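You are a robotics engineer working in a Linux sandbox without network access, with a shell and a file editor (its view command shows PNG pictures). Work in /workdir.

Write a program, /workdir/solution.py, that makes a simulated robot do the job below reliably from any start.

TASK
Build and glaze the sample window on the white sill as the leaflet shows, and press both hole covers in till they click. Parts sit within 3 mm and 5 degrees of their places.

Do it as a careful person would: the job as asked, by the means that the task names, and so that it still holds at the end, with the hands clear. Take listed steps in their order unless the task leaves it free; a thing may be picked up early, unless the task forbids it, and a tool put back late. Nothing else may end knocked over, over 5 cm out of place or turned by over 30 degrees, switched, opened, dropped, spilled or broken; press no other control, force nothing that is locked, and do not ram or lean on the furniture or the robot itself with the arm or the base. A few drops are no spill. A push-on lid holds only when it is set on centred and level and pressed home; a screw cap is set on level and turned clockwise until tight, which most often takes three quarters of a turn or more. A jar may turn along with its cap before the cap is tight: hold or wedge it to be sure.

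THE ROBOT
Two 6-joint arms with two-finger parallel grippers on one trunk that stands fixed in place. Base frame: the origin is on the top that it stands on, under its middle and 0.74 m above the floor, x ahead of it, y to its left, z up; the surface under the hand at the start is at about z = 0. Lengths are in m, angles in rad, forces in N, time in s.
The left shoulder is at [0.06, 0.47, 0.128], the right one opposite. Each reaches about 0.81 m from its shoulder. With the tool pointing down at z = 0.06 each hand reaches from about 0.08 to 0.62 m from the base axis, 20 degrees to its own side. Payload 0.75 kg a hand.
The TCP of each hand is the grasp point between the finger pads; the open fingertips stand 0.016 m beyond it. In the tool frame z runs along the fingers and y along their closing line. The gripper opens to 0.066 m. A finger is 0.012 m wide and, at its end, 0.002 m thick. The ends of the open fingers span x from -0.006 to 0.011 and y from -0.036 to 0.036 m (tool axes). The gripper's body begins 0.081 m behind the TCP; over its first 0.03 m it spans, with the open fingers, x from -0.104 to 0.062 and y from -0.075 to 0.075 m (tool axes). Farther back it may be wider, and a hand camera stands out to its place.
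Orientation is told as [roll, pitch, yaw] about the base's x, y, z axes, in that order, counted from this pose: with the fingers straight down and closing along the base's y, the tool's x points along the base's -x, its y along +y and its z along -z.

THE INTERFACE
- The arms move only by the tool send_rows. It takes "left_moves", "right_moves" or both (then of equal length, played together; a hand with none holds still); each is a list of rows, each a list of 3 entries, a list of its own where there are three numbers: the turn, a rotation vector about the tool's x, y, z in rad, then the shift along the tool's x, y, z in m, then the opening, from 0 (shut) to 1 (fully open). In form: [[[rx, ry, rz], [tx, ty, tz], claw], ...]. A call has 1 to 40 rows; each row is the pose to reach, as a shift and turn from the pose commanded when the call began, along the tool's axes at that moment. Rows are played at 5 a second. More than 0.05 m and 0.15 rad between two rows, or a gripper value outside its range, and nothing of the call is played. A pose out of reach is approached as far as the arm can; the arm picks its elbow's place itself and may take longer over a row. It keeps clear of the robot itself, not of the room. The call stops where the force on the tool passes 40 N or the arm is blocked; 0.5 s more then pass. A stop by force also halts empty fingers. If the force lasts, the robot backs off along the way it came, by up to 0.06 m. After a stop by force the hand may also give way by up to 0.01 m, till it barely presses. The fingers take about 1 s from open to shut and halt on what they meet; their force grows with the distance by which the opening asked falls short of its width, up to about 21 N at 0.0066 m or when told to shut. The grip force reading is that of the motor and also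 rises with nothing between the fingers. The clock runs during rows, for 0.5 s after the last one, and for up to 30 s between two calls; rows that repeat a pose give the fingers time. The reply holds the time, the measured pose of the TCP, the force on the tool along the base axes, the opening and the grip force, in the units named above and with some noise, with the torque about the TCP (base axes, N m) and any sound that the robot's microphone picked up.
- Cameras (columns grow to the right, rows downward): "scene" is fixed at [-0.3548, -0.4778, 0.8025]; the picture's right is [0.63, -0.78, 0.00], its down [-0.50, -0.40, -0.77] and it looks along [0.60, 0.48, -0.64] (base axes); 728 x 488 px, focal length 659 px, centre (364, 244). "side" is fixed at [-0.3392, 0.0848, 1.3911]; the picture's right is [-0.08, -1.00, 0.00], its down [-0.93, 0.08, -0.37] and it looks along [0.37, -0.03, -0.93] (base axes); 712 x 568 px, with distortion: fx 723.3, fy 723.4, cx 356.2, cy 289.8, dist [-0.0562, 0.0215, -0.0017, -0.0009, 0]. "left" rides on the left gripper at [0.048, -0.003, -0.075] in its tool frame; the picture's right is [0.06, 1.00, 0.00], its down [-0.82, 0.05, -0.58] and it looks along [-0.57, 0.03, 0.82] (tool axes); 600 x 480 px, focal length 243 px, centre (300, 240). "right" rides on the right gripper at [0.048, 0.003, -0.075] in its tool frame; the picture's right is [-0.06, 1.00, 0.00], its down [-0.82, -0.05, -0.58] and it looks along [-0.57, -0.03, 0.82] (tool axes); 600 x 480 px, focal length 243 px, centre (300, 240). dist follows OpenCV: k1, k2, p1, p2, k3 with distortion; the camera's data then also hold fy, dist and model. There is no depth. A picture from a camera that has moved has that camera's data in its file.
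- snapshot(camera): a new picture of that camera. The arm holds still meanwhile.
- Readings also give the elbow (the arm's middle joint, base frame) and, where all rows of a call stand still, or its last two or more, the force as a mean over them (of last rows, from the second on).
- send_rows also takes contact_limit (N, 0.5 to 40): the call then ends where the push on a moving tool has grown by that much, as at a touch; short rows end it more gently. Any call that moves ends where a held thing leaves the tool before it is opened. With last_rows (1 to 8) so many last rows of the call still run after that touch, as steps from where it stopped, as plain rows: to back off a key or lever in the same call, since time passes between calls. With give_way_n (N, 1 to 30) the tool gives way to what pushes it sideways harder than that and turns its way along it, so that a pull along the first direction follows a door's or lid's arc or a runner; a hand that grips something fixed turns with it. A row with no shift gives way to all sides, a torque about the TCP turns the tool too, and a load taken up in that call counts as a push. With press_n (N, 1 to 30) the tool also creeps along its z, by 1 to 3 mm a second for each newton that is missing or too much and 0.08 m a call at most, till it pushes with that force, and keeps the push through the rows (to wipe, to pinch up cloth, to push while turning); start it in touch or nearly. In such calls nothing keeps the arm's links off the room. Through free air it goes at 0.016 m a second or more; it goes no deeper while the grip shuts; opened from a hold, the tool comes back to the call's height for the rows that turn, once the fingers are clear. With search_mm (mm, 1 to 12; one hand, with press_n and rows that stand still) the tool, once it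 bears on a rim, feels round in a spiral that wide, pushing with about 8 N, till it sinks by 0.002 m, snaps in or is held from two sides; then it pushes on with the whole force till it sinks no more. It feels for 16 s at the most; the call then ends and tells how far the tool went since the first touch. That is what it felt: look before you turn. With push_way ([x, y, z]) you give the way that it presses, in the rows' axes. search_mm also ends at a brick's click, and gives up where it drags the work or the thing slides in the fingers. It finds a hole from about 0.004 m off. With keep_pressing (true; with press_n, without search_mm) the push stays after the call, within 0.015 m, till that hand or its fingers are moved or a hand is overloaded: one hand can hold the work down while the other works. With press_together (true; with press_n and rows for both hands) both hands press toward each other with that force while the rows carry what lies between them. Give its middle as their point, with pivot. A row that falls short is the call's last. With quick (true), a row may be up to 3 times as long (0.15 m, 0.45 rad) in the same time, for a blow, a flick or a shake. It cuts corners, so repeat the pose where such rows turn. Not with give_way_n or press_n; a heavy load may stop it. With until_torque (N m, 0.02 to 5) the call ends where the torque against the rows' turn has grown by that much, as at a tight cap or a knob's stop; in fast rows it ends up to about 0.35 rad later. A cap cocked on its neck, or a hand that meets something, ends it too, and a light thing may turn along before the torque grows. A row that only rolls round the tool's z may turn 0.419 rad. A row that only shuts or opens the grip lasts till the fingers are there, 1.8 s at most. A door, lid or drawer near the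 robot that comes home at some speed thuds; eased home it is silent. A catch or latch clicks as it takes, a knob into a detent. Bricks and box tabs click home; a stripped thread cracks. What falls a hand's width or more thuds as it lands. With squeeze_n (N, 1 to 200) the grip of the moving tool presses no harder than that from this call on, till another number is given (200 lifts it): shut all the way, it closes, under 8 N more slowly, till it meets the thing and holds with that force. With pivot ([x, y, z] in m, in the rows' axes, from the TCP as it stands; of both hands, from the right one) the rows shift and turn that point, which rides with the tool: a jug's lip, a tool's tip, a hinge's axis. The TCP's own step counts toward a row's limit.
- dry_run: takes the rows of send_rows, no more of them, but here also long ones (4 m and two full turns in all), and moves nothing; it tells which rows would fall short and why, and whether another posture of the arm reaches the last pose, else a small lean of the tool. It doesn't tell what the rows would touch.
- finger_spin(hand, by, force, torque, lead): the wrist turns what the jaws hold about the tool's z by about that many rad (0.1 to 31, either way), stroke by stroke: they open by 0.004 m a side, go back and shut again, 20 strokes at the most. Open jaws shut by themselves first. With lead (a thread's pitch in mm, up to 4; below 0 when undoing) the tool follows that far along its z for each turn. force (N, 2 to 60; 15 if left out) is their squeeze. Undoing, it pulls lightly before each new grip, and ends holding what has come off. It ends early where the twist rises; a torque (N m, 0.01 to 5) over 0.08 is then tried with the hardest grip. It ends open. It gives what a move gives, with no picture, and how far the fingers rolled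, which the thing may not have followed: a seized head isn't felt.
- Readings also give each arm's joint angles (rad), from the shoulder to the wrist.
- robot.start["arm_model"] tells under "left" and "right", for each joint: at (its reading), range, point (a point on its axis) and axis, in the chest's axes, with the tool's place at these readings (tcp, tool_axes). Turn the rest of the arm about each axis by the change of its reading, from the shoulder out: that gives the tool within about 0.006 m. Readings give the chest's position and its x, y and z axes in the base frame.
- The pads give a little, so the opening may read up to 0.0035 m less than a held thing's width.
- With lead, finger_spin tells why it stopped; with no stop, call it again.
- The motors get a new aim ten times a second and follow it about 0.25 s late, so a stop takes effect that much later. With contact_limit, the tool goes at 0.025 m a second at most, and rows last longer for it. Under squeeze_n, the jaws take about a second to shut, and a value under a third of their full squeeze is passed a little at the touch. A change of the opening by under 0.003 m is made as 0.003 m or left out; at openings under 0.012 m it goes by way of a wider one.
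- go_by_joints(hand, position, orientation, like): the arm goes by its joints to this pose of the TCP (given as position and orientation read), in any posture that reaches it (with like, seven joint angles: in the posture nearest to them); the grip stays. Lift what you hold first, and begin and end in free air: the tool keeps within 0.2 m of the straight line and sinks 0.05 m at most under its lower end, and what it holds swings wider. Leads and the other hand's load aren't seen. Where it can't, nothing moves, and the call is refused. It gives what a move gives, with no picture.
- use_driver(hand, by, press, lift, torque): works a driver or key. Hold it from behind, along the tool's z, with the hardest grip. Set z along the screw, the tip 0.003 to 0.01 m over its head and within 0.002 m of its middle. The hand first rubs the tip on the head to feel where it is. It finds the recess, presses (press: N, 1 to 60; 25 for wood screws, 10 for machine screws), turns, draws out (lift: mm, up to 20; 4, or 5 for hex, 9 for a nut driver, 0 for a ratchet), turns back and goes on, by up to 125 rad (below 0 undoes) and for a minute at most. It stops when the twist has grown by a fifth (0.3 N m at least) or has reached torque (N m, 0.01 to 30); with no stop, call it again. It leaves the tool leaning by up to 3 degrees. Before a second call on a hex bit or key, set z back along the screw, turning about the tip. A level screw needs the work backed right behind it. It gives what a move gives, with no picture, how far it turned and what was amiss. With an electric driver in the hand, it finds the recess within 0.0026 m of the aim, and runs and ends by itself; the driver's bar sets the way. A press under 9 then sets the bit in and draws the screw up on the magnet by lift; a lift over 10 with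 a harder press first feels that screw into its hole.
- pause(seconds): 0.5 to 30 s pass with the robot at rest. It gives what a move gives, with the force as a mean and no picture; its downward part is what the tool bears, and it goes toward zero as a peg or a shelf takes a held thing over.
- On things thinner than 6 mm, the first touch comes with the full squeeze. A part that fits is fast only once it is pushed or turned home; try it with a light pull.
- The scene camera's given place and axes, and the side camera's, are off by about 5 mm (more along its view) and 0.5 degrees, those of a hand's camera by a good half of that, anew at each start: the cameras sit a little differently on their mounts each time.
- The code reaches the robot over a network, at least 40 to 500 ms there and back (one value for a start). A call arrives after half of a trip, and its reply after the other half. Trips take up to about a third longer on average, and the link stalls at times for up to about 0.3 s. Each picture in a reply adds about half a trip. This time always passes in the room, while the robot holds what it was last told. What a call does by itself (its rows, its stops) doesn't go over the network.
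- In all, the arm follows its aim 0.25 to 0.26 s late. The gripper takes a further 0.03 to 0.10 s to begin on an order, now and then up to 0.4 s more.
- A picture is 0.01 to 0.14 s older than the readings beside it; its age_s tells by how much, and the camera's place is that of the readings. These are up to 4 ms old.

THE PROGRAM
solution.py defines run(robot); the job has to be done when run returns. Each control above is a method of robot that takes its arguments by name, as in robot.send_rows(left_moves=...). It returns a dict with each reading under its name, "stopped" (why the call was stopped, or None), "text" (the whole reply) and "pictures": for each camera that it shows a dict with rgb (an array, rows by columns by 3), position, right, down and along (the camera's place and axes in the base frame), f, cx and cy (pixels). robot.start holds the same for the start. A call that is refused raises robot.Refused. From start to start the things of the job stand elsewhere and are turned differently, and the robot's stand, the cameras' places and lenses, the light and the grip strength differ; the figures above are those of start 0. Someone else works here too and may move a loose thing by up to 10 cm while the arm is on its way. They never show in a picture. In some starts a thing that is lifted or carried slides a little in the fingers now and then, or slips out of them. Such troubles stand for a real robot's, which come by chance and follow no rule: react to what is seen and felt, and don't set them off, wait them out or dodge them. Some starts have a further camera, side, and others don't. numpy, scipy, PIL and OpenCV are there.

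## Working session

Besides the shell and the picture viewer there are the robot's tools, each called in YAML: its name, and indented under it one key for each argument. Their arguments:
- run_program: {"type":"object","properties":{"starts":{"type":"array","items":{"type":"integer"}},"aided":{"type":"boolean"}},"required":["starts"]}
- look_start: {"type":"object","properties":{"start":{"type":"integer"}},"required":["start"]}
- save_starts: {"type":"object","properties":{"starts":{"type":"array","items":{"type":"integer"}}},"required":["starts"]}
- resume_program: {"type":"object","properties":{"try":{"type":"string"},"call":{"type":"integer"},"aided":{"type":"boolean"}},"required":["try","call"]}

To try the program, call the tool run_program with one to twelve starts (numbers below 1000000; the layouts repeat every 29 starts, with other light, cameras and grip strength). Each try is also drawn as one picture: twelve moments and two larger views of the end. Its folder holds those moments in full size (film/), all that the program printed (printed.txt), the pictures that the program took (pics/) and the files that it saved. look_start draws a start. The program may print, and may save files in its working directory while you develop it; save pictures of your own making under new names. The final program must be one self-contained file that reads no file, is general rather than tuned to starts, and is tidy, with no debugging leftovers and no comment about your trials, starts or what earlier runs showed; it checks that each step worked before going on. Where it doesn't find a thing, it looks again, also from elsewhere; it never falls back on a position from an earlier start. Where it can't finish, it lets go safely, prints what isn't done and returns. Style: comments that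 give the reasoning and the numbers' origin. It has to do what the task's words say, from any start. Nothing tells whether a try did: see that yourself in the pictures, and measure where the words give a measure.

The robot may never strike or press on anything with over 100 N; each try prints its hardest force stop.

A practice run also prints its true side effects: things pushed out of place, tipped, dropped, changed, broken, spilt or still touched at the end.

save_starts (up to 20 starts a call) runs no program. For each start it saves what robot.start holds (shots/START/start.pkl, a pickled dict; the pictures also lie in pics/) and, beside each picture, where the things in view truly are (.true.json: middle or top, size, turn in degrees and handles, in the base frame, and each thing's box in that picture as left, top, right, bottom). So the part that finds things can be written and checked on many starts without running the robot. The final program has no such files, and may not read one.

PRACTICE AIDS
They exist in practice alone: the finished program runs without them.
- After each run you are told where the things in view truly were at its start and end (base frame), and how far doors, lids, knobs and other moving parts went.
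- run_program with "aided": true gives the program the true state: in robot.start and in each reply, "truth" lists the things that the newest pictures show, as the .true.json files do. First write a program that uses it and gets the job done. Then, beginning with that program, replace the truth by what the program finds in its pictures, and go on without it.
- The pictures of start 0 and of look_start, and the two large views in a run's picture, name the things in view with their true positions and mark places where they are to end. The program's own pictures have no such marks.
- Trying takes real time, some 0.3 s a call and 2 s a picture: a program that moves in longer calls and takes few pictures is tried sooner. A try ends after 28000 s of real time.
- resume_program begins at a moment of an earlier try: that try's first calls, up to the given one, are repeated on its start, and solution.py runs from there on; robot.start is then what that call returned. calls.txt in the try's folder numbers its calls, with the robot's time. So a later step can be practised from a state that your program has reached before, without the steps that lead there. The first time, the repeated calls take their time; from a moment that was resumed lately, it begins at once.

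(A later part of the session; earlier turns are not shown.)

View /workdir/v/m.png

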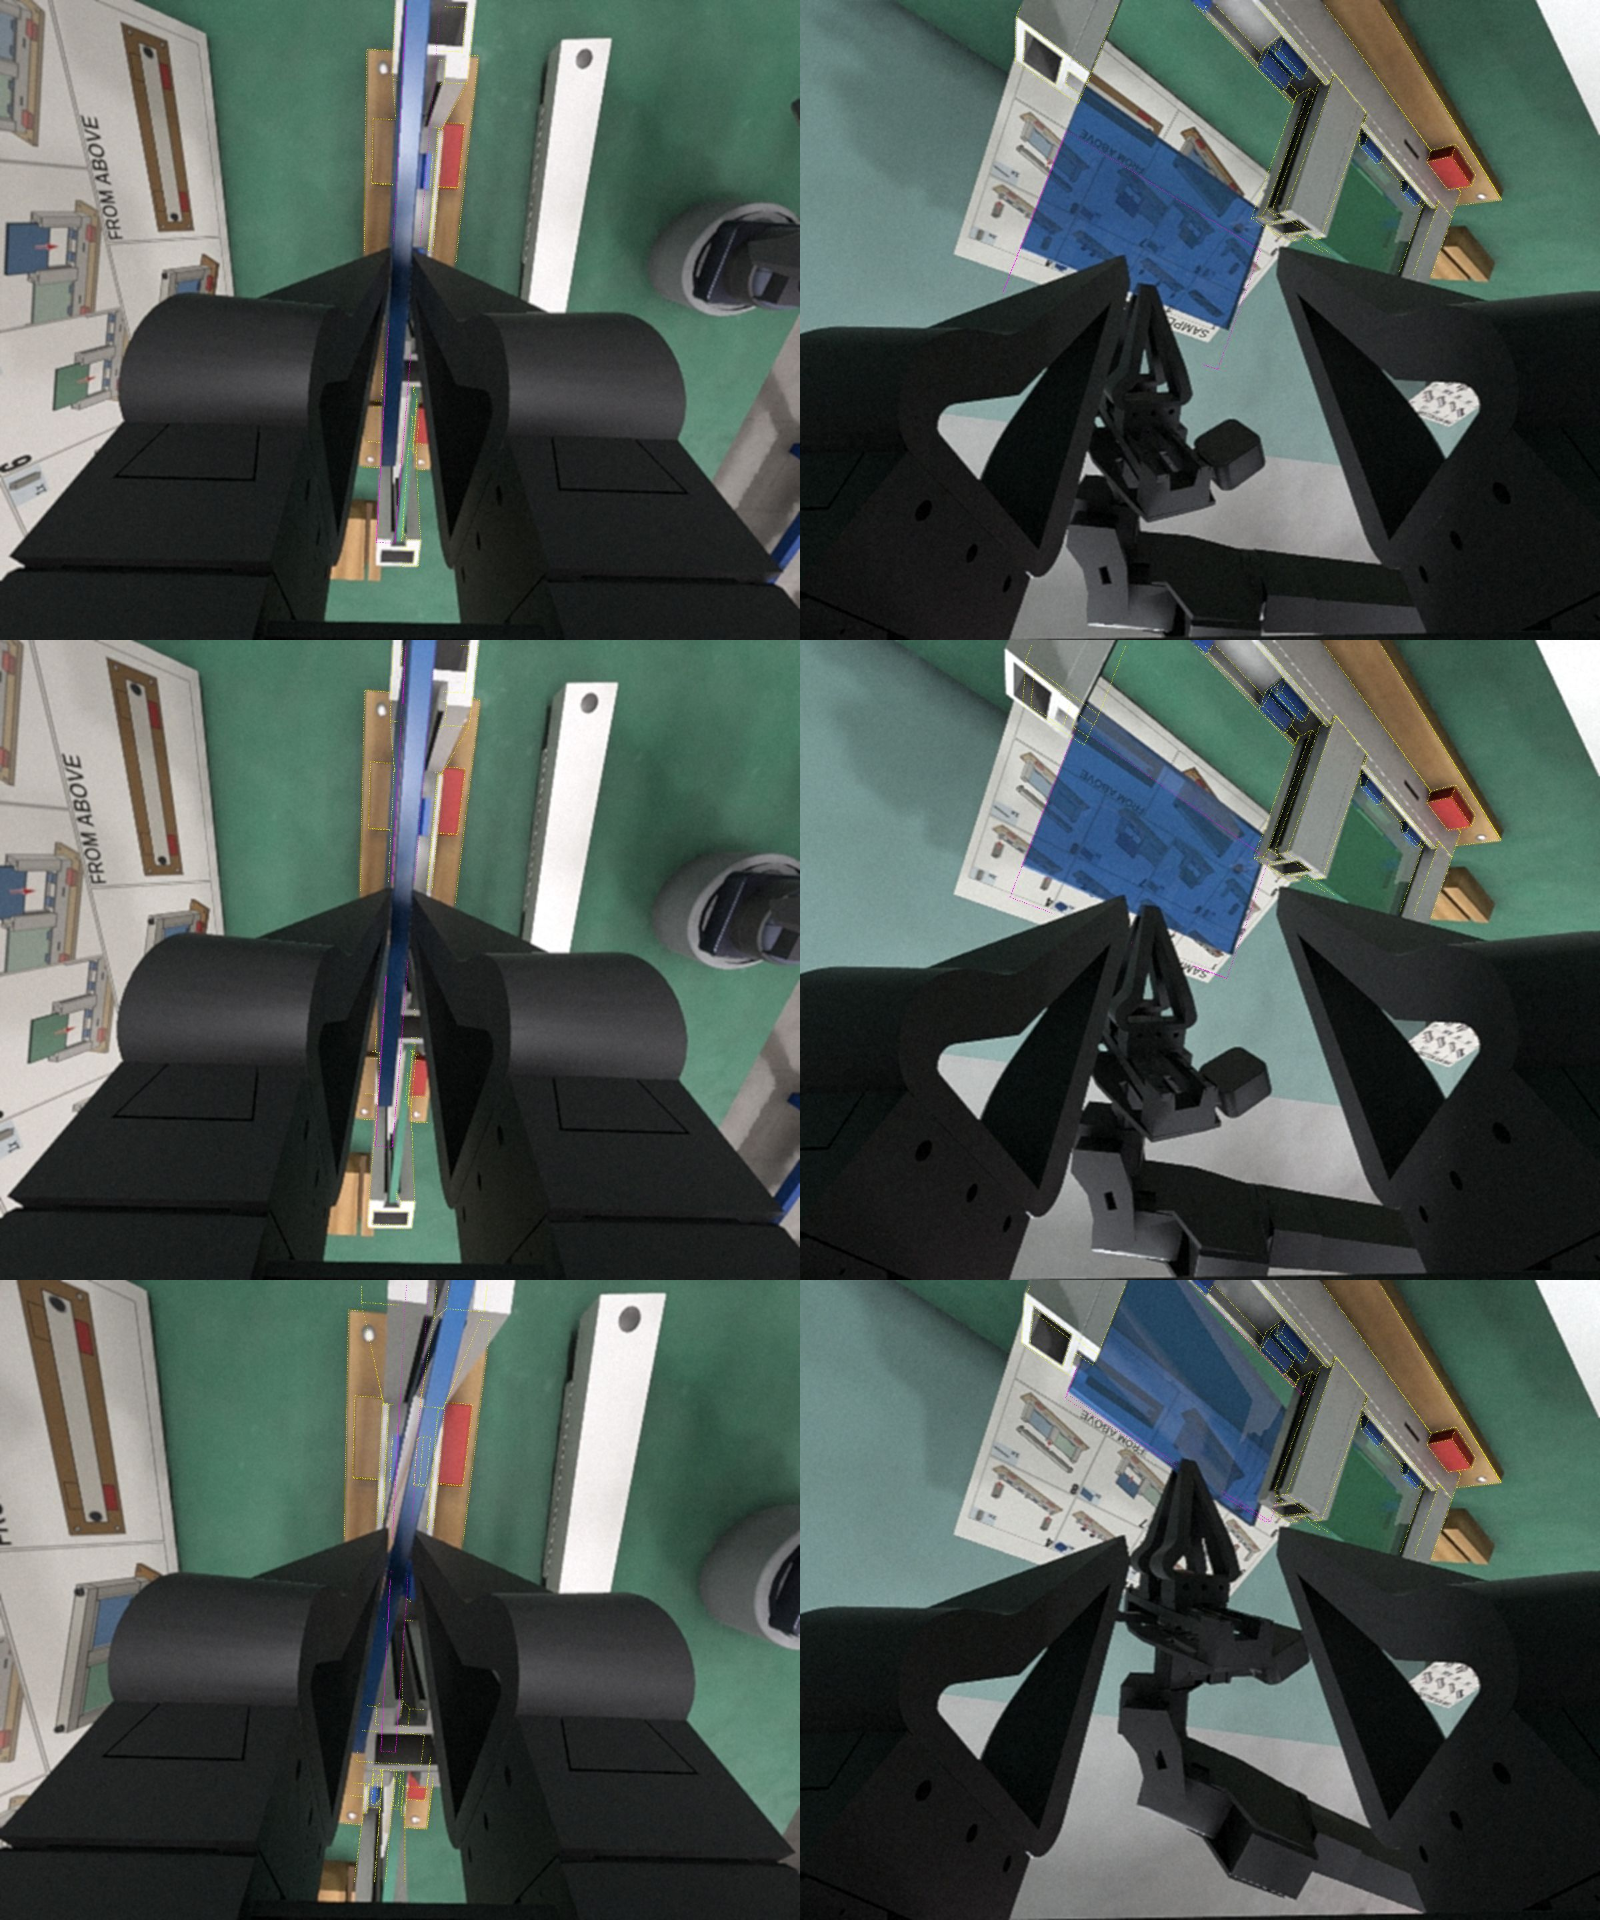

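```bash
cd /workdir && cat st3.py; for r in 35 36 37 40 41; do python st3.py $r; done 2>&1 | tail -70
```

```text
import glob,re,sys,numpy as np
for f in sorted(sum((glob.glob('/workdir/runs/%03d_*/spy.txt'%int(a)) for a in sys.argv[1:]),[])):
    n=0; out=[]
    for l in open(f):
        if 'PLAN' in l: kind=re.search('spigot|block|stile|mullion|pane|rail|cover',l).group(0); first=True; n+=1
        m=re.search(r'slid \[(.*?)\]',l)
        if m and first:
            first=False; s=np.array(m.group(1).split(),float)
            if np.hypot(s[0],s[1])>2.5 or abs(s[2])>3: out.append('%d:%s%s'%(n,kind,s.round().astype(int).tolist()))
    if out: print(f[14:25],' '.join(out))
035_start6/ 4:block[1, -6, -12] 11:pane[-3, 2, 0]
037_start13 20:rail[-3, 0, 0]
037_start14 15:mullion[-1, 4, 0]
037_start15 16:pane[-3, 1, 0] 18:rail[-3, 0, 0]
040_start10 2:spigot[1, 14, 0] 13:pane[6, 2, 0] 14:pane[-1, 4, 2]
040_start10 13:pane[-1, 4, 0]
040_start10 15:pane[4, 2, -1]
040_start10 3:spigot[1, 5, -1] 15:pane[-4, 2, 0]
040_start10 14:pane[1, 4, 0]
040_start10 12:pane[-1, 2, 0] 13:pane[-3, 1, 0]
040_start10 12:pane[1, 4, -1]
040_start36 2:spigot[1, 4, 1] 12:mullion[0, 3, 0] 15:rail[-4, 1, 0] 16:cover[1, 2, 0]
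040_start38 2:spigot[1, 3, 0] 9:stile[1, 3, -2] 13:pane[-3, 3, -1]
040_start43 13:mullion[-5, 18, 0] 14:pane[-2, 3, 0] 15:pane[2, 8, 0]
041_start11 10:stile[0, 3, 2] 14:pane[-2, 2, 0]
041_start11 4:block[0, 2, -4] 13:pane[3, 0, 0] 14:pane[-1, 3, -1]
041_start11 12:pane[4, 3, 0]
041_start11 9:stile[-3, 14, 0] 15:pane[-3, 0, 0] 16:rail[-5, 6, 0]
041_start11 13:pane[-4, 2, 0]
041_start11 14:rail[-2, 3, 0]
041_start11 12:pane[2, 3, -1]
041_start11 11:stile[0, 3, 2]
041_start12 2:spigot[2, 15, -3]
041_start12 3:spigot[0, 3, 0] 9:stile[1, 3, 2] 14:pane[-3, 3, 0]
```

```bash
cd /workdir && cat src/80_plan.py src/85_places.py
```

```text
# ---------------------------------------------------------------------------
# Choosing how to carry a part
# ---------------------------------------------------------------------------

PAD = np.array([3.5, 0, 10]) * MM       # the middle of the pads' contact, in the tool frame
TIPS = np.array([3.5, 0, 16.3]) * MM    # and of the shut fingertips
BACK_OFF = 0.045        # a grasp is begun and ended this far back along the fingers
SPARE = 0.014           # how much wider than a part the fingers open
X, Y, Z = np.eye(3)
SLIDE = np.stack(grid((-33, 28), (-78, -39, 0, 39, 78), (-108, -73)), 1) * MM


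class Grasps:
    """The ways to hold a shape: tool poses in its frame, with their widths and costs.

    A family is a closing line, the width along it, and places (mm) for the pads with a cost
    each. The hand may come from any side round the closing line, either way round."""

    def __init__(self, shape, *families):
        rows = []
        for line, width, places in families:
            first = np.cross(line, Z) if abs(line[2]) < 0.5 else X
            for angle, sign, (*place, cost) in itertools.product(np.arange(0, 360, 7.5) * DEG, (-1, 1), places):
                ahead = np.cos(angle) * first + np.sin(angle) * np.cross(line, first)
                tool = np.eye(4)
                tool[:3, :3] = np.stack([np.cross(sign * line, ahead), sign * line, ahead], 1)
                tool[:3, 3] = np.array(place) * MM - tool[:3, :3] @ PAD
                rows.append((tool, width * MM, cost))
        tools, widths, costs = map(np.array, zip(*rows))
        local = apply(inverse(tools), shape.skin)
        local[..., 1] = np.abs(local[..., 1])
        keep = box_distance(local, BODY_BOXES) > 0.003
        self.tools, self.widths, self.costs = tools[keep], widths[keep], costs[keep]


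def post_grasps(shape):
    """Across the flat sides; over the grooves' lips only if the post lies on a flat side."""
    middle, width = shape.middle[0] / MM, (shape.high[0] - shape.low[0]) / MM
    return Grasps(shape, (Y, 36, [(0, 0, 66, 0), (0, 0, 86, 1), (0, 0, 52, 1)]),
                  (X, width, [(middle, y, z, 2) for y in (-9, 9) for z in (52, 84)]))


GRASPS = {
    SPIGOT: Grasps(SPIGOT, (X, 16, [(0, y, z, 0.1 * abs(y)) for y in (-6, 0, 6) for z in (16, 30)]),
                   (Y, 28, [(x, 0, z, 0.25 * abs(x)) for x in (-4, 0, 4) for z in (16, 30)])),
    BLOCK: Grasps(BLOCK, (X, 26, [(0, y, z, cost) for y in (-5.5, 5.5) for z, cost in ((13, 0), (6, 1))]),
                  (Y, 22, [(0, 0, 5, 2), (-7, 0, 10, 2), (7, 0, 10, 2), (0, 0, 12, 2)])),
    STILE: post_grasps(STILE), MULLION: post_grasps(MULLION),
    RAIL: Grasps(RAIL, (Y, 36, [(0, 0, 23.5, 0)]), (Z, 37, [(0, 0, 18.5, 3)])),
    COVER: Grasps(COVER, (X, 21, [(0, 0, 14, 0), (0, 0, 12, 0.5), (0, 0, 5, 3)])),
}
for pane in PANES:
    GRASPS[pane] = Grasps(pane, (Y, 5.5, [(x, 0, z, 0.02 * abs(x) + cost) for x in (-14, 0, 14)
                                          for z, cost in ((62, 0), (84, 1))]))


def symmetries(shape):
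    """The turns that leave a part the same, as far as they give the hand new ways to take it."""
    angles = {STILE: [0], COVER: range(0, 180, 15)}.get(shape, [0, 180])
    turns = turn(2, np.array(angles) * DEG)
    if shape is SPIGOT:
        turns = np.vstack([turns, shift(z=shape.high[2]) @ turn(0, np.pi) @ turns])
    return turns


class Stop:
    """Poses where a part could be taken or left, and what each grasp would cost there.

    rise is how far it has to go straight up to be free. costs[arm, pose, grasp] holds what
    reach and tilt tell at once; exact() adds the costly check against the things around."""

    def __init__(self, room, thing, grasps, poses, rise, spare=SPARE, wanted=None, failed=()):
        self.room, self.grasps, self.poses, self.rise, self.spare = room, grasps, np.array(poses), rise, spare
        self.points = room.obstacles(thing)
        self.known = {}
        self.costs = np.full((2, len(self.poses), len(self.grasps.tools)), np.inf, np.float32)
        upright = self.poses[:, 2, :3] @ -self.grasps.tools[:, :3, 2].T
        for a, arm in enumerate(room.arms):
            i, k = np.nonzero((upright > np.cos(70 * DEG)) & (True if wanted is None else wanted[a]))
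            tools = self.poses[i] @ self.grasps.tools[k]
            joints = arm.solve(self.way(tools))
            ok = in_range(joints).all(0)
            ok[ok] = hand_height(tools[ok], 0.03) > 1.5 * MM
            # The robot keeps the fingers' slide about 0.1 m off the arm's own upright axis.
            from_foot = norm(apply(tools, SLIDE)[..., :2] - arm.shoulder[:2]).min(-1)
            ok &= from_foot > 0.085
            # A nearly straight elbow and a joint near its stop both follow small steps poorly.
            tilt = np.arccos(np.minimum(upright[i, k], 1))
            cost = (tilt ** 2 + 3 * tilt ** 4 + 2 * np.maximum(0.85 - joints[..., 2].min(0), 0)
                    + 2 * np.maximum(0.25 - np.minimum(joints - JOINT_LOW, JOINT_HIGH - joints).min((0, 2)), 0)
                    + ramp(from_foot, 0.115, 0.085))
            for tool in [tool for by, tool in failed if by is arm]:
                cost += 2 * ramp((tools[:, :3, :3] * tool[:3, :3]).sum((1, 2)), 2.7, 3)      # within 30 degrees
            self.costs[a, i[ok], k[ok]] = cost[ok]
        self.rough = self.costs.min(1)

    def way(self, tools):
        return np.array([tools, tools @ shift(z=-BACK_OFF), shift(z=self.rise) @ tools])

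    def exact(self, a, i, k):
        if (a, i, k) not in self.known:
            arm, ends = self.room.arms[a], self.way(self.poses[i] @ self.grasps.tools[k])
            tools = np.vstack([ends, (ends[0] + ends[1:]) / 2])
            room = self.room.clearance(arm, arm.solve(tools), self.points, self.grasps.widths[k] + self.spare)
            crowding = ramp(room, 0.02, 0).sum() * 0.3
            # A fingertip's corner fits between the points that stand for the window, so that is checked apart.
            free = (room.min() > -0.5 * MM and self.room.intrusion(ends[0], self.grasps.widths[k]) < MM
                    and arm.allowed(ends[0]))
            self.known[a, i, k] = self.costs[a, i, k] + crowding if free else np.inf
        return self.known[a, i, k]

    def best(self, a, k):
        """The pose that suits this arm and grasp best, and its exact cost."""
        index, cost = cheapest(self.costs[a, :, k], lambda i: self.exact(a, i, k), 12)
        return (self.poses[index[0]] if index else None), cost

    def usable(self, count, also=0.0):
        """For each arm and grasp, the exact cost at its best pose; only the count cheapest
        of each arm are worked out, and the others read infinite."""
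        out = np.full(self.rough.shape, np.inf)
        for a, rough in enumerate(self.rough + self.grasps.costs + also):
            for k in np.argsort(rough)[:min(np.isfinite(rough).sum(), 12 * count)]:
                out[a, k] = self.best(a, k)[1] + self.grasps.costs[k]
                if np.isfinite(out[a]).sum() >= count:
                    break
        return out


def cheapest(rough, exact, patience):
    """The index with the least exact cost, trying them by their rough cost, which is never more."""
    best, least = None, np.inf
    for flat in np.argsort(rough, axis=None)[:patience]:
        index = np.unravel_index(flat, rough.shape)
        if rough[index] >= least:
            break
        cost = exact(*index)
        if cost < least:
            best, least = index, cost
    return best, least


def free_poses(room, thing, rest):
    """Poses on the table with room all round, where both arms can get, and what their crowding costs."""
    spots = grid(np.arange(0.09, 0.5, 0.03), np.arange(-0.36, 0.361, 0.03), np.arange(0, 360, 30) * DEG)
    poses = flat_pose(*spots) @ rest
    outline = apply(poses, box_skin(np.stack([thing.shape.low, thing.shape.high], 1), 0.05))
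    points = room.obstacles(thing)
    gaps = cKDTree(points[points[:, 2] < 0.2, :2]).query(outline[..., :2])[0].min(1)
    return poses[gaps > 0.02], 1.5 * ramp(gaps[gaps > 0.02], 0.07, 0.02)


def resting_place(room, arm):
    """Where the hand can set down what it holds, the way it holds it now; None if nowhere.
    Fingers that reach below the part have to let it go a little above the table."""
    thing, a = arm.holding, room.arms.index(arm)
    grasp = types.SimpleNamespace(tools=inverse(thing.in_hand)[None], widths=[arm.gap])
    for rest, lift in itertools.product(RESTS[thing.shape], (0, 0.004, 0.009)):
        poses, crowded = free_poses(room, thing, shift(z=lift) @ rest)
        table = Stop(room, thing, grasp, poses, 0.015)
        extra = crowded + 3 * norm(poses[:, :2, 3] - arm.pose()[:2, 3])
        best, _ = cheapest(table.costs[a, :, 0] + extra, lambda i: table.exact(a, i, 0) + extra[i], 80)
        if best:
            return poses[best[0]]
    return None


def plan_shove(room, thing):
    """An arm, and the tool poses by which its shut fingertips push a part 7 cm clear of what
    it lies against; None if there is no such way."""
    points, outline = room.obstacles(thing), apply(thing.pose, thing.shape.corners) - thing.middle()
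    sides, fores, rolls = grid([-0.4, 0, 0.4], [-0.4, 0, 0.4], np.arange(4) * np.pi / 2)
    options = []
    for heading in turn(2, np.arange(0, 360, 15) * DEG):
        way = heading[:3, 0]
        gaps = part_clearance(thing.shape, shift(*np.outer(way, np.arange(8) * 0.01)) @ thing.pose, points)
        if gaps.min() < min(gaps[0], 0) - 2 * MM or gaps[-1] < gaps[0] + 0.005:
            continue
        tips = thing.middle() + way * ((outline @ way).min() - 0.014) + Z * (outline[:, 2].min() + 0.008)
        starts = shift(*tips) @ heading @ turn(0, sides) @ turn(1, fores) @ turn(2, rolls) @ TOOL_DOWN @ shift(*-TIPS)
        steps = shift(*(np.outer(way, [0, 0, 0.04, 0.08, 0.07]) + np.outer(Z, [0.05, 0, 0, 0, 0.05])))
        costs = sides ** 2 + fores ** 2 + 2 * ramp(gaps[-1], 0.03, 0)
        options += [(cost, arm, steps @ start) for cost, start in zip(costs, starts) for arm in room.arms]
    fresh = ((arm, tools) for _, arm, tools in sorted(options, key=lambda option: option[0])
             if not any(by is arm and np.allclose(tool, tools[0], atol=0.2) for by, tool in thing.failed))
    clear = ((arm, tools) for arm, tools in fresh if in_range(arm.solve(tools)).all()
             and room.clearance(arm, arm.solve(tools), points, 0.0).min() > 0)
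    return next(((arm, tools) for arm, tools in itertools.islice(clear, 60)
                 if arm.allowed(tools[1]) and arm.allowed(tools[3])), None)


class Carry:
    """One arm takes the part, seen as standing at start, with grasp and leaves it at pose.
    place is set if that is its seat."""

    def __init__(self, planner, a, k, pose, cost, place=None):
        self.thing, self.arm = planner.thing, planner.room.arms[a]
        self.grasp, self.width = planner.grasps.tools[k], planner.grasps.widths[k]
        self.start, self.rise = planner.start.best(a, k)[0], planner.start.rise
        self.pose, self.cost, self.place = pose, cost, place


class Planner:
    """The next carry that brings a part nearer to its place."""

    def __init__(self, room, thing, place, seat):
        self.room, self.thing, self.place = room, thing, place
        self.grasps = GRASPS[thing.shape]
        rise = 0.035 if thing.shape in PANES else 0.015
        if norm(thing.middle() - apply(seat, thing.shape.middle)) < 0.03:
            rise = place.entry + 0.01       # it already sits in its place, but badly
        self.start = Stop(room, thing, self.grasps, thing.pose @ symmetries(thing.shape), rise, failed=thing.failed)
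        seats = seat @ symmetries(COVER) if thing.shape is COVER else [seat]
        self.goal = Stop(room, thing, self.grasps, seats, place.entry + 0.01, place.spare)

    def direct(self):
        start, goal, own = self.start, self.goal, self.grasps.costs
        best, cost = cheapest(start.rough + goal.rough + own,
                              lambda a, k: start.best(a, k)[1] + goal.best(a, k)[1] + own[k], 250)
        return best and Carry(self, *best, goal.best(*best)[0], cost, self.place)

    def by_the_table(self, rest, onward=True):
        """Set the part down on that rest; if onward, where the same or the other hand can then
        take it as its place needs."""
        poses, crowded = free_poses(self.room, self.thing, rest)
        tilts = np.arccos(np.clip(rest[2, :3] @ -self.grasps.tools[:, :3, 2].T, -1, 1))
        legs = [stop.usable(count, 3 * tilts ** 4) for stop, count in ((self.start, 14), (self.goal, 8))[:1 + onward]]
        table = Stop(self.room, self.thing, self.grasps, poses, 0.015, wanted=np.isfinite(legs).any(0))
        rough = [table.costs + leg[:, None] for leg in legs]

        def leg(n, i):
            return cheapest(rough[n][:, i], lambda a, k: table.exact(a, i, k) + legs[n][a, k], 6)

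        best, cost = cheapest(sum(costs.min((0, 2), initial=np.inf) for costs in rough) + crowded,
                              lambda i: sum(leg(n, i)[1] for n in range(len(legs))) + crowded[i], 80)
        # Each further carry takes time and may drop the part.
        return best and Carry(self, *leg(0, best[0])[0], poses[best[0]], cost + (1.5 if onward else 10))

    def choose(self):
        """None if there is no way."""
        shape, carries = self.thing.shape, [self.direct()]
        # A pane stands on the bare table only as long as nothing touches it, so that is a last resort.
        if not carries[0] or (carries[0].cost > 2.2 and shape not in PANES):
            carries.append(self.by_the_table(RESTS[shape][0]))
        # Else bring a fallen part nearer to upright, or at least to where there is room to do so.
        upright = self.start.poses[:, 2, 2].max()
        for rest in sorted(RESTS[shape], key=lambda pose: -pose[2, 2]):
            if not any(carries) and upright < 0.9 and rest[2, 2] > upright - 0.3:
                carries.append(self.by_the_table(rest, onward=False))
        return min(filter(None, carries), key=lambda carry: carry.cost, default=None)


# ---------------------------------------------------------------------------
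# The window, as the leaflet shows it
# ---------------------------------------------------------------------------

class Place:
    """Where a part belongs, in the sill's frame (mm).

    entry: how far over its seat it first meets what takes it. spare: how much wider than the
    part the fingers may open there."""

    def __init__(self, name, shape, y, z, yaw, entry, spare=12):
        self.name, self.shape, self.entry, self.spare = name, shape, entry * MM, spare * MM
        self.pose = shift(0, y * MM, z * MM) @ turn(2, yaw * DEG)
        self.watched = shape in (*PANES, RAIL)
        self.thing = None       # the part, once it is home


def window():
    """The places in the leaflet's order. Left is the robot's left, toward +y."""
    posts = {'left': SOCKET_Y, 'middle': 0, 'right': -SOCKET_Y}
    block_z = SILL_TOP - RECESS_DEPTH
    rail_z = SILL_TOP + POST_HEIGHT - RAIL_SHOULDER
    places = [Place(f'{side} spigot', SPIGOT, y, SILL_TOP - SOCKET_DEPTH, 90, SOCKET_DEPTH)
              for side, y in posts.items()]
    places += [Place(f'setting block {n + 1}', BLOCK, y, block_z, 90, RECESS_DEPTH, spare=3.5)
               for n, y in enumerate(reversed(RECESS_Y))]
    places += [Place(f'{side} stile', STILE, posts[side], SILL_TOP, yaw, 46 - SOCKET_DEPTH)
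               for side, yaw in (('left', -90), ('right', 90))]
    places.append(Place('mullion', MULLION, 0, SILL_TOP, 90, 46 - SOCKET_DEPTH))
    pane_z = block_z + 7.7
    places += [Place(shape.name, shape, y / 2, pane_z, 90, SILL_TOP + POST_HEIGHT - pane_z)
               for shape, y in ((GREEN_PANE, SOCKET_Y), (BLUE_PANE, -SOCKET_Y))]
    places.append(Place('head rail', RAIL, 0, rail_z, 90, RAIL_SHOULDER))
    # Till it is pressed, a cover rests on its catch, 2 mm short of home.
    places += [Place(f'{side} hole cover', COVER, posts[side], rail_z + RAIL_TOP - COVER_STEM + 2, 0, COVER_STEM - 2)
               for side in ('left', 'right')]
    return places
```

```bash
cd /workdir && cat src/50_room.py
```

```text
# ---------------------------------------------------------------------------
# What stands where, and how the hands get past it
# ---------------------------------------------------------------------------

# Boxes round the hand in the tool frame, from its outline as the other hand's camera sees it.
# For a finger, y counts outward from its pad.
FINGER_BOXES = np.array([box(-3, 9.5, 0, 2.5, 12, 16.5), box(-6, 11, 0, 4.5, 6, 12), box(-9, 13, 0, 8, 0, 6),
                         box(-13, 15, 0, 13, -12, 0), box(-19, 19, 1, 19, -25, -12),
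                         box(-29, 28, 3, 27, -73, -25)]) * MM
# The fingers' slide, the lump on its back, the camera and the wrist, each with 3 mm to spare.
BODY_BOXES = np.array([box(-33, 28, 0, 78, -108, -73), box(-110, -33, 0, 26, -142, -92),
                       box(28, 65, 0, 13, -97, -70), box(-45, 42, 0, 45, -230, -108)]) * MM
TRAVEL_FLOOR = 0.125        # over the tallest loose part, which someone may have moved unseen
WIDE_BERTH = 0.018          # three times what a fast hand strays from its path
SLANTS = [np.zeros(2)] + [drift * np.array([np.cos(a), np.sin(a)])
                          for drift in (0.3, 0.7) for a in np.arange(8) * np.pi / 4]
SIGHT = np.array([-0.21, 0, 0.978])     # from the camera, the middle of what the fingers leave free


def densely(vias, step):
    """Joint angles along the way through vias, at most step apart."""
    return np.vstack([np.linspace(a, b, int(np.abs(b - a).max() / step) + 2) for a, b in zip(vias, vias[1:])])


def hand_boxes(gap):
    """The half of the hand at y > 0; the other half mirrors it."""
    return np.vstack([FINGER_BOXES + np.array([0, gap / 2, 0])[:, None], BODY_BOXES])


def box_corners(boxes):
    return np.array([corner for b in boxes for corner in itertools.product(*b)])


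def box_distance(points, boxes):
    """For stacks of points (.. x n x 3): the least distance to the boxes, below 0 inside."""
    least = np.full(points.shape[:-2], np.inf)
    if points.shape[-2]:
        for bounds in boxes:
            out = np.abs(points - bounds.mean(1)) - (bounds[:, 1] - bounds[:, 0]) / 2
            least = np.minimum(least, (norm(np.maximum(out, 0)) + np.minimum(out.max(-1), 0)).min(-1))
    return least


def near_points(points, centres, radius):
    """Those points that lie within the box round the centres, widened by radius."""
    centres = centres.reshape(-1, 3)
    return points[((points > centres.min(0) - radius) & (points < centres.max(0) + radius)).all(1)]


def hand_clearance(tools, gap, points):
    """For a stack of tool poses: how far the hand is from the points."""
    out = np.empty(len(tools))
    for first in range(0, len(tools), 8):
        some = tools[first:first + 8]
        local = apply(inverse(some), near_points(points, apply(some, [-0.015, 0, -0.11]), 0.17))
        local[..., 1] = np.abs(local[..., 1])
        out[first:first + 8] = box_distance(local, hand_boxes(gap))
    return out


def hand_corners(tools, gap):
    corners = box_corners(hand_boxes(gap))
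    return apply(tools, np.vstack([corners, corners * [1, -1, 1]]))


def hand_height(tools, gap):
    return hand_corners(tools, gap)[..., 2].min(-1)


def part_clearance(shape, poses, points):
    """For a stack of a part's poses: how far it is from the points."""
    points = near_points(points, apply(poses, shape.corners), 0.04)
    return box_distance(apply(inverse(poses), points), shape.bulk)


class Thing:
    """A shape at a pose (None while it is not known)."""

    def __init__(self, shape, pose=None, fixed=False):
        self.shape, self.pose, self.fixed = shape, pose, fixed
        self.in_hand = None     # its pose in the tool's frame, while it is held
        self.grasp = None       # the planned tool pose in its own frame
        self.clearness = 0.0    # the share of its edges that the last close pictures showed
        self.last_seen = None   # where to look for it, once it is lost
        self.failed = []        # the arms and tool poses with which taking it went wrong

    def middle(self):
        return apply(self.pose, self.shape.middle)

    def lose(self):
        if self.pose is not None:
            self.last_seen, self.pose = self.middle(), None


class Room:
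    def __init__(self, robot):
        self.link = Link(robot)
        self.arms = [Arm(self.link, 'left'), Arm(self.link, 'right')]
        self.things = [Thing(STAND, np.eye(4), fixed=True)]

    def other(self, arm):
        return self.arms[arm is self.arms[0]]

    def blockers(self, *but):
        return [(t.shape, t.pose) for t in self.things
                if t.pose is not None and t.in_hand is None and t not in but]

    def obstacles(self, *but):
        return np.vstack([apply(pose, shape.skin) for shape, pose in self.blockers(*but)])

    def is_free(self, shape, pose):
        """Whether a part could be there without sticking in something known."""
        middles = [apply(at, other.middle) for other, at in self.blockers()]
        return part_clearance(shape, pose[None], np.vstack([self.obstacles(), middles]))[0] > -4 * MM

    def intrusion(self, tool, gap):
        """How deep the hand's corners would stick in the sill or what is built on it."""
        corners = hand_corners(tool, gap)
        return -min(box_distance(apply(inverse(thing.pose), corners), thing.shape.bulk) for thing in self.things
                    if thing.fixed and thing.shape not in (STAND, LEAFLET, RACK, TRAY))

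    def hand(self, arm):
        """A hand as something that blocks the view."""
        half = hand_boxes(arm.gap)
        boxes = np.vstack([half, np.sort(half * np.array([1, -1, 1])[:, None])]) / MM
        return Shape('hand', [], boxes, [], boxes, spacing=1), arm.pose()

    def arm_points(self, arm):
        """Points on an arm's hand, on what it holds and on its forearm."""
        elbow, _, tool = arm_frames(arm.shoulder, arm.joints())
        half = np.vstack([box_skin(b, 0.025) for b in hand_boxes(arm.gap)])
        forearm = box_skin(np.array(box(-40, 40, -40, 40, -40, 300)) * MM, 0.03)
        points = [apply(tool, half), apply(tool, half * [1, -1, 1]),
                  apply(elbow @ turn(1, arm.joints()[2]), forearm)]
        if arm.holding:
            points.append(apply(tool @ arm.holding.in_hand, arm.holding.shape.skin))
        return np.vstack(points)

    def lowest(self, arm, tools):
        """The height of the lowest corner of the hand and of what it holds."""
        height = hand_height(tools, arm.opening)
        if arm.holding:
            held = apply(tools @ arm.holding.in_hand, arm.holding.shape.corners)
            height = np.minimum(height, held[..., 2].min(-1))
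        return height

    def from_walls(self, elbows, tools):
        """Walls stand behind the table and to its right, well beyond the outermost thing on it."""
        places = np.array([pose[:2, 3] for _, pose in self.blockers()])
        back, right = max(0.72, places[:, 0].max() + 0.13), min(-0.61, places[:, 1].min() - 0.13)
        # The upper arm's top swings out backward when the hand is drawn in.
        corners = np.concatenate([hand_corners(tools, FULL_GAP), apply(elbows, [[-0.065, 0, 0]])], -2)
        return np.minimum(back - corners[..., 0].max(-1), corners[..., 1].min(-1) - right)

    def clearance(self, arm, joints, points, gap=None):
        """For a stack of joint angles: the least room round the hand, its load and the forearm.
        With a gap, for the bare hand opened that far, and leaving the table aside."""
        elbows, wrists, tools = arm_frames(arm.shoulder, joints)
        if gap is None:
            room = np.minimum(hand_clearance(tools, max(arm.gap, arm.opening), points), self.lowest(arm, tools))
        else:
            room = hand_clearance(tools, gap, points)
        room = np.minimum(room, self.from_walls(elbows, tools))
        tall = points[points[:, 2] > min(wrists[:, 2, 3].min(), elbows[:, 2, 3].min()) - 0.07][::3]
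        tall = tall[norm(tall[:, :2] - arm.shoulder[:2]) > 0.21]     # not the arm's own foot
        forearm = np.array([box(-35, 35, -35, 35, -300, 0)]) * MM
        room = np.minimum(room, box_distance(apply(inverse(wrists), tall), forearm))
        if arm.holding and gap is None:
            room = np.minimum(room, part_clearance(arm.holding.shape, tools @ arm.holding.in_hand, points))
        return room

    def leeway(self, arm, vias, points):
        """The least room along a way, apart from where it only widens from a tight end."""
        path = densely(vias, 0.04)
        gone = np.r_[0, np.cumsum(np.abs(np.diff(path, axis=0)).max(1))]
        room = self.clearance(arm, path, points)
        widening = np.minimum(room[0] + 0.04 * gone, room[-1] + 0.04 * (gone[-1] - gone)) - 0.004
        return room[room < widening].min(initial=1.0)

    def rise(self, arm, q, floor, slant):
        """Joints that take the hand up, and aside by slant for each metre up, till nothing of it
        is under floor. Where the arm is too short for that, it draws in toward its shoulder."""
        tool, path = forward(arm.shoulder, q), [q]
        climb_by = floor - self.lowest(arm, tool)
        for up in np.linspace(0, climb_by, int(max(climb_by, 0) / 0.025 + 1.9))[1:]:
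            raised = shift(*slant * up, up) @ tool
            wrist = apply(raised, [0, 0, -HAND_LENGTH]) - arm.shoulder
            spare = np.sqrt(max(0.588 ** 2 - wrist[2] ** 2, 0.01)) / norm(wrist[:2])
            q = arm.solve(shift(*(wrist[:2] * min(spare - 1, 0))) @ raised)
            if not np.isnan(q).any():
                path.append(np.clip(q, JOINT_LOW, JOINT_HIGH))
        return path

    def way_up(self, arm, q, floor, points):
        """The steepest way up to floor that is clear."""
        ways = (self.rise(arm, q, floor, slant) for slant in SLANTS)
        return best_of(ways, lambda way: self.leeway(arm, way + way[::-1], points), WIDE_BERTH)[0]

    def routes(self, arm, start, goal, points):
        """Ways from start to goal, the shorter ones first."""
        ends = forward(arm.shoulder, np.array([start, goal]))
        if norm(ends[0, :2, 3] - ends[1, :2, 3]) < 0.09 or self.lowest(arm, ends).min() > TRAVEL_FLOOR:
            yield [start, goal]
        climbs = []
        for floor in TRAVEL_FLOOR + np.array([0.005, 0.04, 0.075, 0.11, 0.16]):
            climbs.append((self.way_up(arm, start, floor, points), self.way_up(arm, goal, floor, points)[::-1]))
            yield climbs[-1][0] + climbs[-1][1]
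        for (up, down), share in itertools.product(climbs, (None, 0, 1)):
            # By way of a posture 0.35 m out and high over everything; the tool rolls before,
            # on or after that stretch.
            a, b = up[-1].copy(), down[0].copy()
            a[1:5] = b[1:5] = [-0.15, 1.35, 0, 1.94]
            if share is not None:
                a[5] = b[5] = a[5] * share + b[5] * (1 - share)
            yield up + [a, b] + down

    def route(self, arm, goal):
        """The first route that keeps a wide berth, else the widest; None if all are too tight."""
        if np.isnan(goal).any():
            return None
        points = np.vstack([self.obstacles(), self.arm_points(self.other(arm))])
        vias, room = best_of(self.routes(arm, arm.joints(), goal, points),
                             lambda way: self.leeway(arm, way, points), WIDE_BERTH)
        return vias if room > 4 * MM else None

    def travel(self, arm, goal, route=None):
        """Take the hand to these joint angles."""
        route = route or self.route(arm, goal)
        if route is None:
            raise Trouble(f'no free way for the {arm.side} hand')
        stopped = arm.follow(route[1:])
        if stopped and re.search('force|blocked', stopped):
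            # The way it came is the only one known to be free.
            path = densely(route, 0.03)
            at = norm(path - arm.joints()).argmin()
            arm.follow(path[max(at - 8, 0):at + 1][::-1])
        if stopped and (stopped != 'out of reach' or np.abs(arm.joints() - goal).max() > 0.05):
            raise Trouble(stopped)

    def park(self, arm):
        """Out of the other arm's way, high over its own side of the table."""
        side = np.sign(arm.shoulder[1])
        goal = arm.solve(shift(0.34, side * 0.45, 0.29) @ TOOL_DOWN)
        if np.abs(arm.joints() - goal)[:3].max() > 0.1:
            self.travel(arm, goal)

    def viewpoints(self, arm, target, distance, attitudes, cost, blockers, points):
        """Joint angles from which the camera sees target, with the tool in one of the
        attitudes, the cheapest first. points are what the arm has to keep off."""
        tools = attitudes.copy()
        tools[:, :3, 3] = target - tools[:, :3, :3] @ (arm.mount[:3, 3] + distance * SIGHT)
        joints = arm.solve(tools)
        cost = (cost + 2 * np.maximum(0.7 - joints[:, 2], 0) + 2 * np.maximum(-0.4 - joints[:, 1], 0)
                + 0.05 * np.abs(joints - arm.joints()).sum(1))
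        for i in sorted(np.flatnonzero(in_range(joints)), key=lambda k: cost[k]):
            eye = apply(tools[i], arm.mount[:3, 3])
            if (not blocked(target[None], eye, blockers)[0]
                    and self.clearance(arm, joints[i:i + 1], points)[0] > 0.022):
                yield joints[i]

    def go_to_any(self, arm, goals):
        """Tells whether the hand got to one of the first few of these joint angles."""
        for q in itertools.islice(goals, 4):
            route = self.route(arm, q)
            if route:
                try:
                    self.travel(arm, q, route)
                    return True
                except Trouble as trouble:
                    print(f'The {arm.side} hand did not get to its viewpoint: {trouble}')
                    return False
        return False

    def look_at(self, arm, target, distance, floor=0.0, yaw=None, pitch=0.0, but=()):
        """A picture of target from above, or None if the hand can't get there. The hand leans
        away from its shoulder, or toward it, as far as it must to reach."""
        target = np.asarray(target, float)
        out = (target - arm.shoulder)[:2] / norm((target - arm.shoulder)[:2])
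        yaws, leans = grid(np.arange(-180, 180, 15) * DEG, np.arange(-30, 61, 10) * DEG)
        attitudes = (from_twist(np.outer(leans, [0, 0, 0, out[1], -out[0], 0]))
                     @ turn(2, yaws) @ turn(1, pitch) @ TOOL_DOWN)
        cost = 1.5 * np.abs(leans) + (0 if yaw is None else np.abs((yaws - yaw + np.pi) % (2 * np.pi) - np.pi))
        points = np.vstack([self.obstacles(), self.arm_points(self.other(arm))])
        goals = self.viewpoints(arm, target, distance, attitudes, cost, self.blockers(*but), points)
        high = (q for q in goals if self.lowest(arm, forward(arm.shoulder, q)) > floor)
        return arm.look() if self.go_to_any(arm, high) else None

    def watch(self, worker, target, part, tools):
        """Put the other hand's camera where it sees target from a long part's side, as squarely
        as it can, and clear of the worker, whose tool is to take these poses."""
        arm = self.other(worker)
        aside, side, leans, rolls = grid(np.arange(-60, 61, 15) * DEG, np.array([-90, 90]) * DEG,
                                         np.array([40, 55, 70]) * DEG, np.arange(0, 360, 30) * DEG)
        attitudes = turn(2, yaw_of(part) + side + aside) @ turn(1, -leans) @ turn(2, rolls) @ TOOL_DOWN
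        cost = 1.5 * aside ** 2 + 0.5 * (70 * DEG - leans) + 0.3 * np.abs(np.sin(rolls))
        busy = self.arm_points(worker)
        points = np.vstack([self.obstacles(), busy, *apply(tools @ inverse(worker.pose()), busy)])
        return any(self.go_to_any(arm, self.viewpoints(arm, target, distance, attitudes, cost,
                                                       [self.hand(worker)], points))
                   for distance in (0.22, 0.28))
```

```bash
cd /workdir && cat dev.py ed.py; cat rp.py; sed -n 1,150p src/10_geom.py
```

```text
import glob, os, pickle, signal, time, sys, numpy as np, cv2
np.set_printoptions(precision=2,suppress=True,linewidth=200)
def source(upto='99'):
    return ''.join(open(f).read() for f in sorted(glob.glob('/workdir/src/*.py')) if os.path.basename(f)[:2]<=upto)
def load(g,upto='99'):
    for f in sorted(glob.glob('/workdir/src/*.py')):
        if os.path.basename(f)[:2]<=upto: exec(compile(open(f).read(),f,'exec'),g)
class Refused(Exception): pass
class Still:
    Refused=Refused
    def __init__(s,start): s.start=start
def draw(g,view,camera,shape,pose,im=None,sc=1,col=(255,0,255),blockers=()):
    if im is None: im=cv2.resize(view.rgb[...,::-1],None,fx=sc,fy=sc,interpolation=cv2.INTER_CUBIC)
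    _,uv,_=g['edge_samples'](view,camera,shape,pose,blockers,spacing=2.5/sc); q=((uv+.5)*sc-.5).round().astype(int); im[q[:,1],q[:,0]]=col
    return im
def build(upto='99'):
    open('/workdir/full.py','w').write(source(upto))
def pack(r):
    r=dict(r)
    if r.get('pictures'): r['pictures']={k:{**c,'rgb':cv2.imencode('.png',np.asarray(c['rgb']),[cv2.IMWRITE_PNG_COMPRESSION,1])[1]} for k,c in r['pictures'].items()}
    return r
def unpack(r):
    r=dict(r)
    if r.get('pictures'): r['pictures']={k:{**c,'rgb':cv2.imdecode(c['rgb'],1)} for k,c in r['pictures'].items()}
    return r
def alarm(*a): raise End('dev alarm')
class Logged:
    def __init__(s,robot,n=0,limit=400,seconds=900):
        s.limit=limit; s.seconds=seconds; s.t0=time.time(); signal.signal(signal.SIGALRM,alarm); signal.alarm(int(seconds+900)); s.r=robot; s.start=robot.start; s.Refused=robot.Refused; s.f=open('log.pkl','wb'); s.n=n; s.put('start',{},robot.start); s.truth=robot.start.get('truth')
    def put(s,name,k,r): pickle.dump((name,k,pack(r)),s.f); s.f.flush()
    def __getattr__(s,name):
        if name.startswith('_'): raise AttributeError(name)
        def f(**k):
            s.n+=1
            if s.n>s.limit or time.time()-s.t0>s.seconds: raise End('dev limit: %d calls, %.0f s'%(s.n,time.time()-s.t0))
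            try: r=getattr(s.r,name)(**k)
            except s.Refused as e: s.put(name,k,{'refused':str(e)}); raise
            s.put(name,k,r)
            if name=='snapshot': s.truth=r.get('truth')
            return r
        return f
def rundir(run): return glob.glob('/workdir/runs/%03d_*'%run)[0] if isinstance(run,int) else run
def readlog(run):
    out=[]; f=open(rundir(run)+'/log.pkl','rb')
    while True:
        try: out.append(pickle.load(f))
        except EOFError: return out
class End(BaseException): pass
class Replay:
    Refused=Refused
    def __init__(s,run,n=0,stop=None):
        s.L=readlog(run); s.start=unpack(s.L[0][2]); s.n=n; s.stop=stop; s.truth=s.start.get('truth')
    def __getattr__(s,name):
        if name.startswith('_'): raise AttributeError(name)
        def f(**k):
            s.n+=1
            if s.n>=len(s.L) or s.n==s.stop: raise End('end of log at %d'%s.n)
            nm,kk,r=s.L[s.n]
            if nm!=name or set(k)!=set(kk): raise End('diverged at %d: %s %s for %s %s'%(s.n,name,list(k),nm,list(kk)))
            if 'refused' in r: raise Refused(r['refused'])
            if name=='snapshot': s.truth=r.get('truth')
            return unpack(r)
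        return f
def save(obj,path,mod):
    class P(pickle.Pickler):
        def persistent_id(s,o):
            if isinstance(o,(Logged,Replay,Still)): return 'robot'
            if isinstance(o,mod.Shape): return 'shape:'+o.name
        def reducer_override(s,o):
            if isinstance(o,mod.View): [vars(o).pop(k,0) for k in('classes','tone','_classes')]
            return NotImplemented
    with open(path,'wb') as f: P(f).dump(obj)
def restore(path,robot,mod):
    shapes={v.name:v for v in vars(mod).values() if isinstance(v,mod.Shape)}
    class U(pickle.Unpickler):
        def persistent_load(s,p): return robot if p=='robot' else shapes[p[6:]]
    return U(open(path,'rb')).load()
def stub(module):
    build(); open('/workdir/solution.py','w').write("import sys\nsys.path.insert(0,'/workdir')\nfrom %s import run\n"%module)
NAMES={'frame spigot':'SPIGOT','white window stile':'STILE','white window mullion':'MULLION','blue setting block':'BLOCK','green tinted pane':'GREEN_PANE','blue tinted pane':'BLUE_PANE','white head rail':'RAIL','black hole cover':'COVER'}
def truth(mod,things):
    out=[]
    for t in things:
        if t['name'] in NAMES:
            sh=getattr(mod,NAMES[t['name']]); out.append((sh,mod.shift(*t['centre'])@mod.turn(2,t['yaw']*mod.DEG)@mod.shift(*-sh.middle)))
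    return out
def sub(f,a,b,n=1):
    p='/workdir/src/'+f+'.py'; s=open(p).read(); assert s.count(a)>=1,(f,a); open(p,'w').write(s.replace(a,b) if n==0 else s.replace(a,b,n))
def between(f,a,b,new):
    p='/workdir/src/'+f+'.py'; s=open(p).read(); i=s.index(a); j=s.index(b,i) if b else len(s); open(p,'w').write(s[:i]+new+s[j:])
# replay a run from a saved state, and keep the routing problems that found no way
import sys,os,glob,pickle,dev,numpy as np
dev.build()
import full
from full import *
def go(run,n,stop=None):
    d='/workdir/runs/'+run
    robot=dev.Replay(d,n=n,stop=stop); job=dev.restore(d+'/s%03d.pkl'%n,robot,full) if n else Job(robot)
    return robot,job
def states(run): return sorted(int(f[-7:-4]) for f in glob.glob('/workdir/runs/'+run+'/s[0-9][0-9][0-9].pkl'))
if __name__=='__main__':
    os.makedirs('/tmp/rt',exist_ok=True)
    old=Room.travel
    def travel(s,arm,goal):
        if s.route(arm,goal) is None:
            dev.save((s,arm,goal),'/tmp/rt/%s_%d.pkl'%(run,robot.n),full); print('saved',run,robot.n); raise dev.End('')
        return old(s,arm,goal)
    Room.travel=travel
    for a in sys.argv[1:]:
        run,at=a.split(':'); n=max(s for s in states(run) if s<=int(at))
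        robot,job=go(run,n)
        try: job.run()
        except dev.End as e: print(e)
import functools
import itertools
import re
import types

import cv2
import numpy as np
from scipy.spatial import cKDTree
from scipy.spatial.transform import Rotation

MM = 1e-3
DEG = np.pi / 180


class Trouble(Exception):
    """A step did not work out; the text says what was seen or felt."""


class Hopeless(Exception):
    """There is no point in trying again."""


# ---------------------------------------------------------------------------
# Rigid poses: 4 x 4 matrices, singly or in stacks
# ---------------------------------------------------------------------------

def turn(axis, angle):
    """Rotation about x (0), y (1) or z (2)."""
    angle = np.asarray(angle, float)
    m = np.tile(np.eye(4), angle.shape + (1, 1))
    i, j = (axis + 1) % 3, (axis + 2) % 3
    m[..., i, i] = m[..., j, j] = np.cos(angle)
    m[..., j, i] = np.sin(angle)
    m[..., i, j] = -np.sin(angle)
    return m


def shift(x=0.0, y=0.0, z=0.0):
    offset = np.stack(np.broadcast_arrays(x, y, z), -1)
    m = np.tile(np.eye(4), offset.shape[:-1] + (1, 1))
    m[..., :3, 3] = offset
    return m


def flat_pose(x, y, yaw):
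    """A pose on the table."""
    return shift(x, y) @ turn(2, yaw)


def inverse(m):
    out = np.zeros_like(m)
    out[..., :3, :3] = np.swapaxes(m[..., :3, :3], -1, -2)
    out[..., :3, 3:] = -out[..., :3, :3] @ m[..., :3, 3:]
    out[..., 3, 3] = 1
    return out


def apply(m, points):
    """Points (n x 3) under one pose, or under each pose of a stack."""
    points = np.asarray(points, float)
    if points.ndim == 1:
        return m[..., :3, :3] @ points + m[..., :3, 3]
    return points @ np.swapaxes(m[..., :3, :3], -1, -2) + m[..., None, :3, 3]


def from_twist(v):
    """The pose for [shift, rotation vector]."""
    v = np.asarray(v, float)
    m = shift(v[..., 0], v[..., 1], v[..., 2])
    m[..., :3, :3] = Rotation.from_rotvec(v[..., 3:]).as_matrix()
    return m


def to_twist(m):
    return np.concatenate([m[..., :3, 3], Rotation.from_matrix(m[..., :3, :3]).as_rotvec()], -1)


def yaw_of(m):
    return np.arctan2(m[..., 1, 0], m[..., 0, 0])


def norm(v):
    return np.linalg.norm(v, axis=-1)


def grid(*axes):
    """All combinations of the given values, one flat array for each axis."""
    return [a.ravel() for a in np.meshgrid(*axes, indexing='ij')]


def best_of(options, score, enough=np.inf):
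    """The best option and its score; the options are worked out only till one is good enough."""
    best, most = None, -np.inf
    for option in options:
        value = score(option)
        if value > most:
            best, most = option, value
        if most >= enough:
            break
    return best, most


TOOL_DOWN = np.diag([-1.0, 1.0, -1.0, 1.0])     # the tool's axes at zero roll, pitch and yaw


# ---------------------------------------------------------------------------
# Kinematics. Lengths are those of robot.start["arm_model"]; the six joints are
# base, shoulder, elbow, forearm roll, wrist pitch and tool roll.
# ---------------------------------------------------------------------------

UPPER_ARM = (0.06, 0.0, 0.3)
FOREARM = 0.3
HAND_LENGTH = 0.1997        # wrist centre to TCP
# The model's joint ranges less a margin for the offsets that calibration finds. The elbow
# also stays 0.25 rad short of straight and the wrist 0.25 rad off its singular line, and the
# shoulder does not lean so far back that the arm folds onto its own foot.
JOINT_LOW = np.array([-2.9, -0.9, 0.45, -2.0, 0.25, -2.93])
JOINT_HIGH = np.array([2.9, 1.17, 2.85, 2.0, 2.12, 2.93])


def arm_frames(shoulder, q):
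    """The frames at the elbow and at the wrist centre, and the tool's pose."""
    q = np.asarray(q, float)
    elbow = shift(*shoulder) @ turn(2, q[..., 0]) @ turn(1, q[..., 1]) @ shift(*UPPER_ARM)
    wrist = elbow @ turn(1, q[..., 2]) @ shift(z=FOREARM)
    hand = wrist @ turn(2, q[..., 3]) @ turn(1, q[..., 4]) @ turn(2, q[..., 5])
    return elbow, wrist, hand @ shift(z=HAND_LENGTH)


def forward(shoulder, q):
    return arm_frames(shoulder, q)[2]


def solve_joints(shoulder, tool):
    """Elbow-up joint angles for tool poses; NaN where the wrist is out of reach."""
    wrist = tool[..., :3, 3] - tool[..., :3, 2] * HAND_LENGTH - shoulder
    upper, crank = norm(UPPER_ARM), np.arctan2(UPPER_ARM[0], UPPER_ARM[2])
    cosine = ((wrist ** 2).sum(-1) - upper ** 2 - FOREARM ** 2) / (2 * upper * FOREARM)
    bend = np.arccos(np.where(np.abs(cosine) <= 1, cosine, np.nan))
    base = np.arctan2(wrist[..., 1], wrist[..., 0])
    lean = (np.arctan2(norm(wrist[..., :2]), wrist[..., 2]) - crank
            - np.arctan2(FOREARM * np.sin(bend), upper + FOREARM * np.cos(bend)))
    m = turn(1, -(lean + bend + crank)) @ turn(2, -base) @ tool
    return np.stack([base, lean, bend + crank, np.arctan2(m[..., 1, 2], m[..., 0, 2]),
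                     np.arccos(np.clip(m[..., 2, 2], -1, 1)),
                     np.arctan2(m[..., 2, 1], -m[..., 2, 0])], -1)


def in_range(q):
    return ((q >= JOINT_LOW) & (q <= JOINT_HIGH)).all(-1)
```

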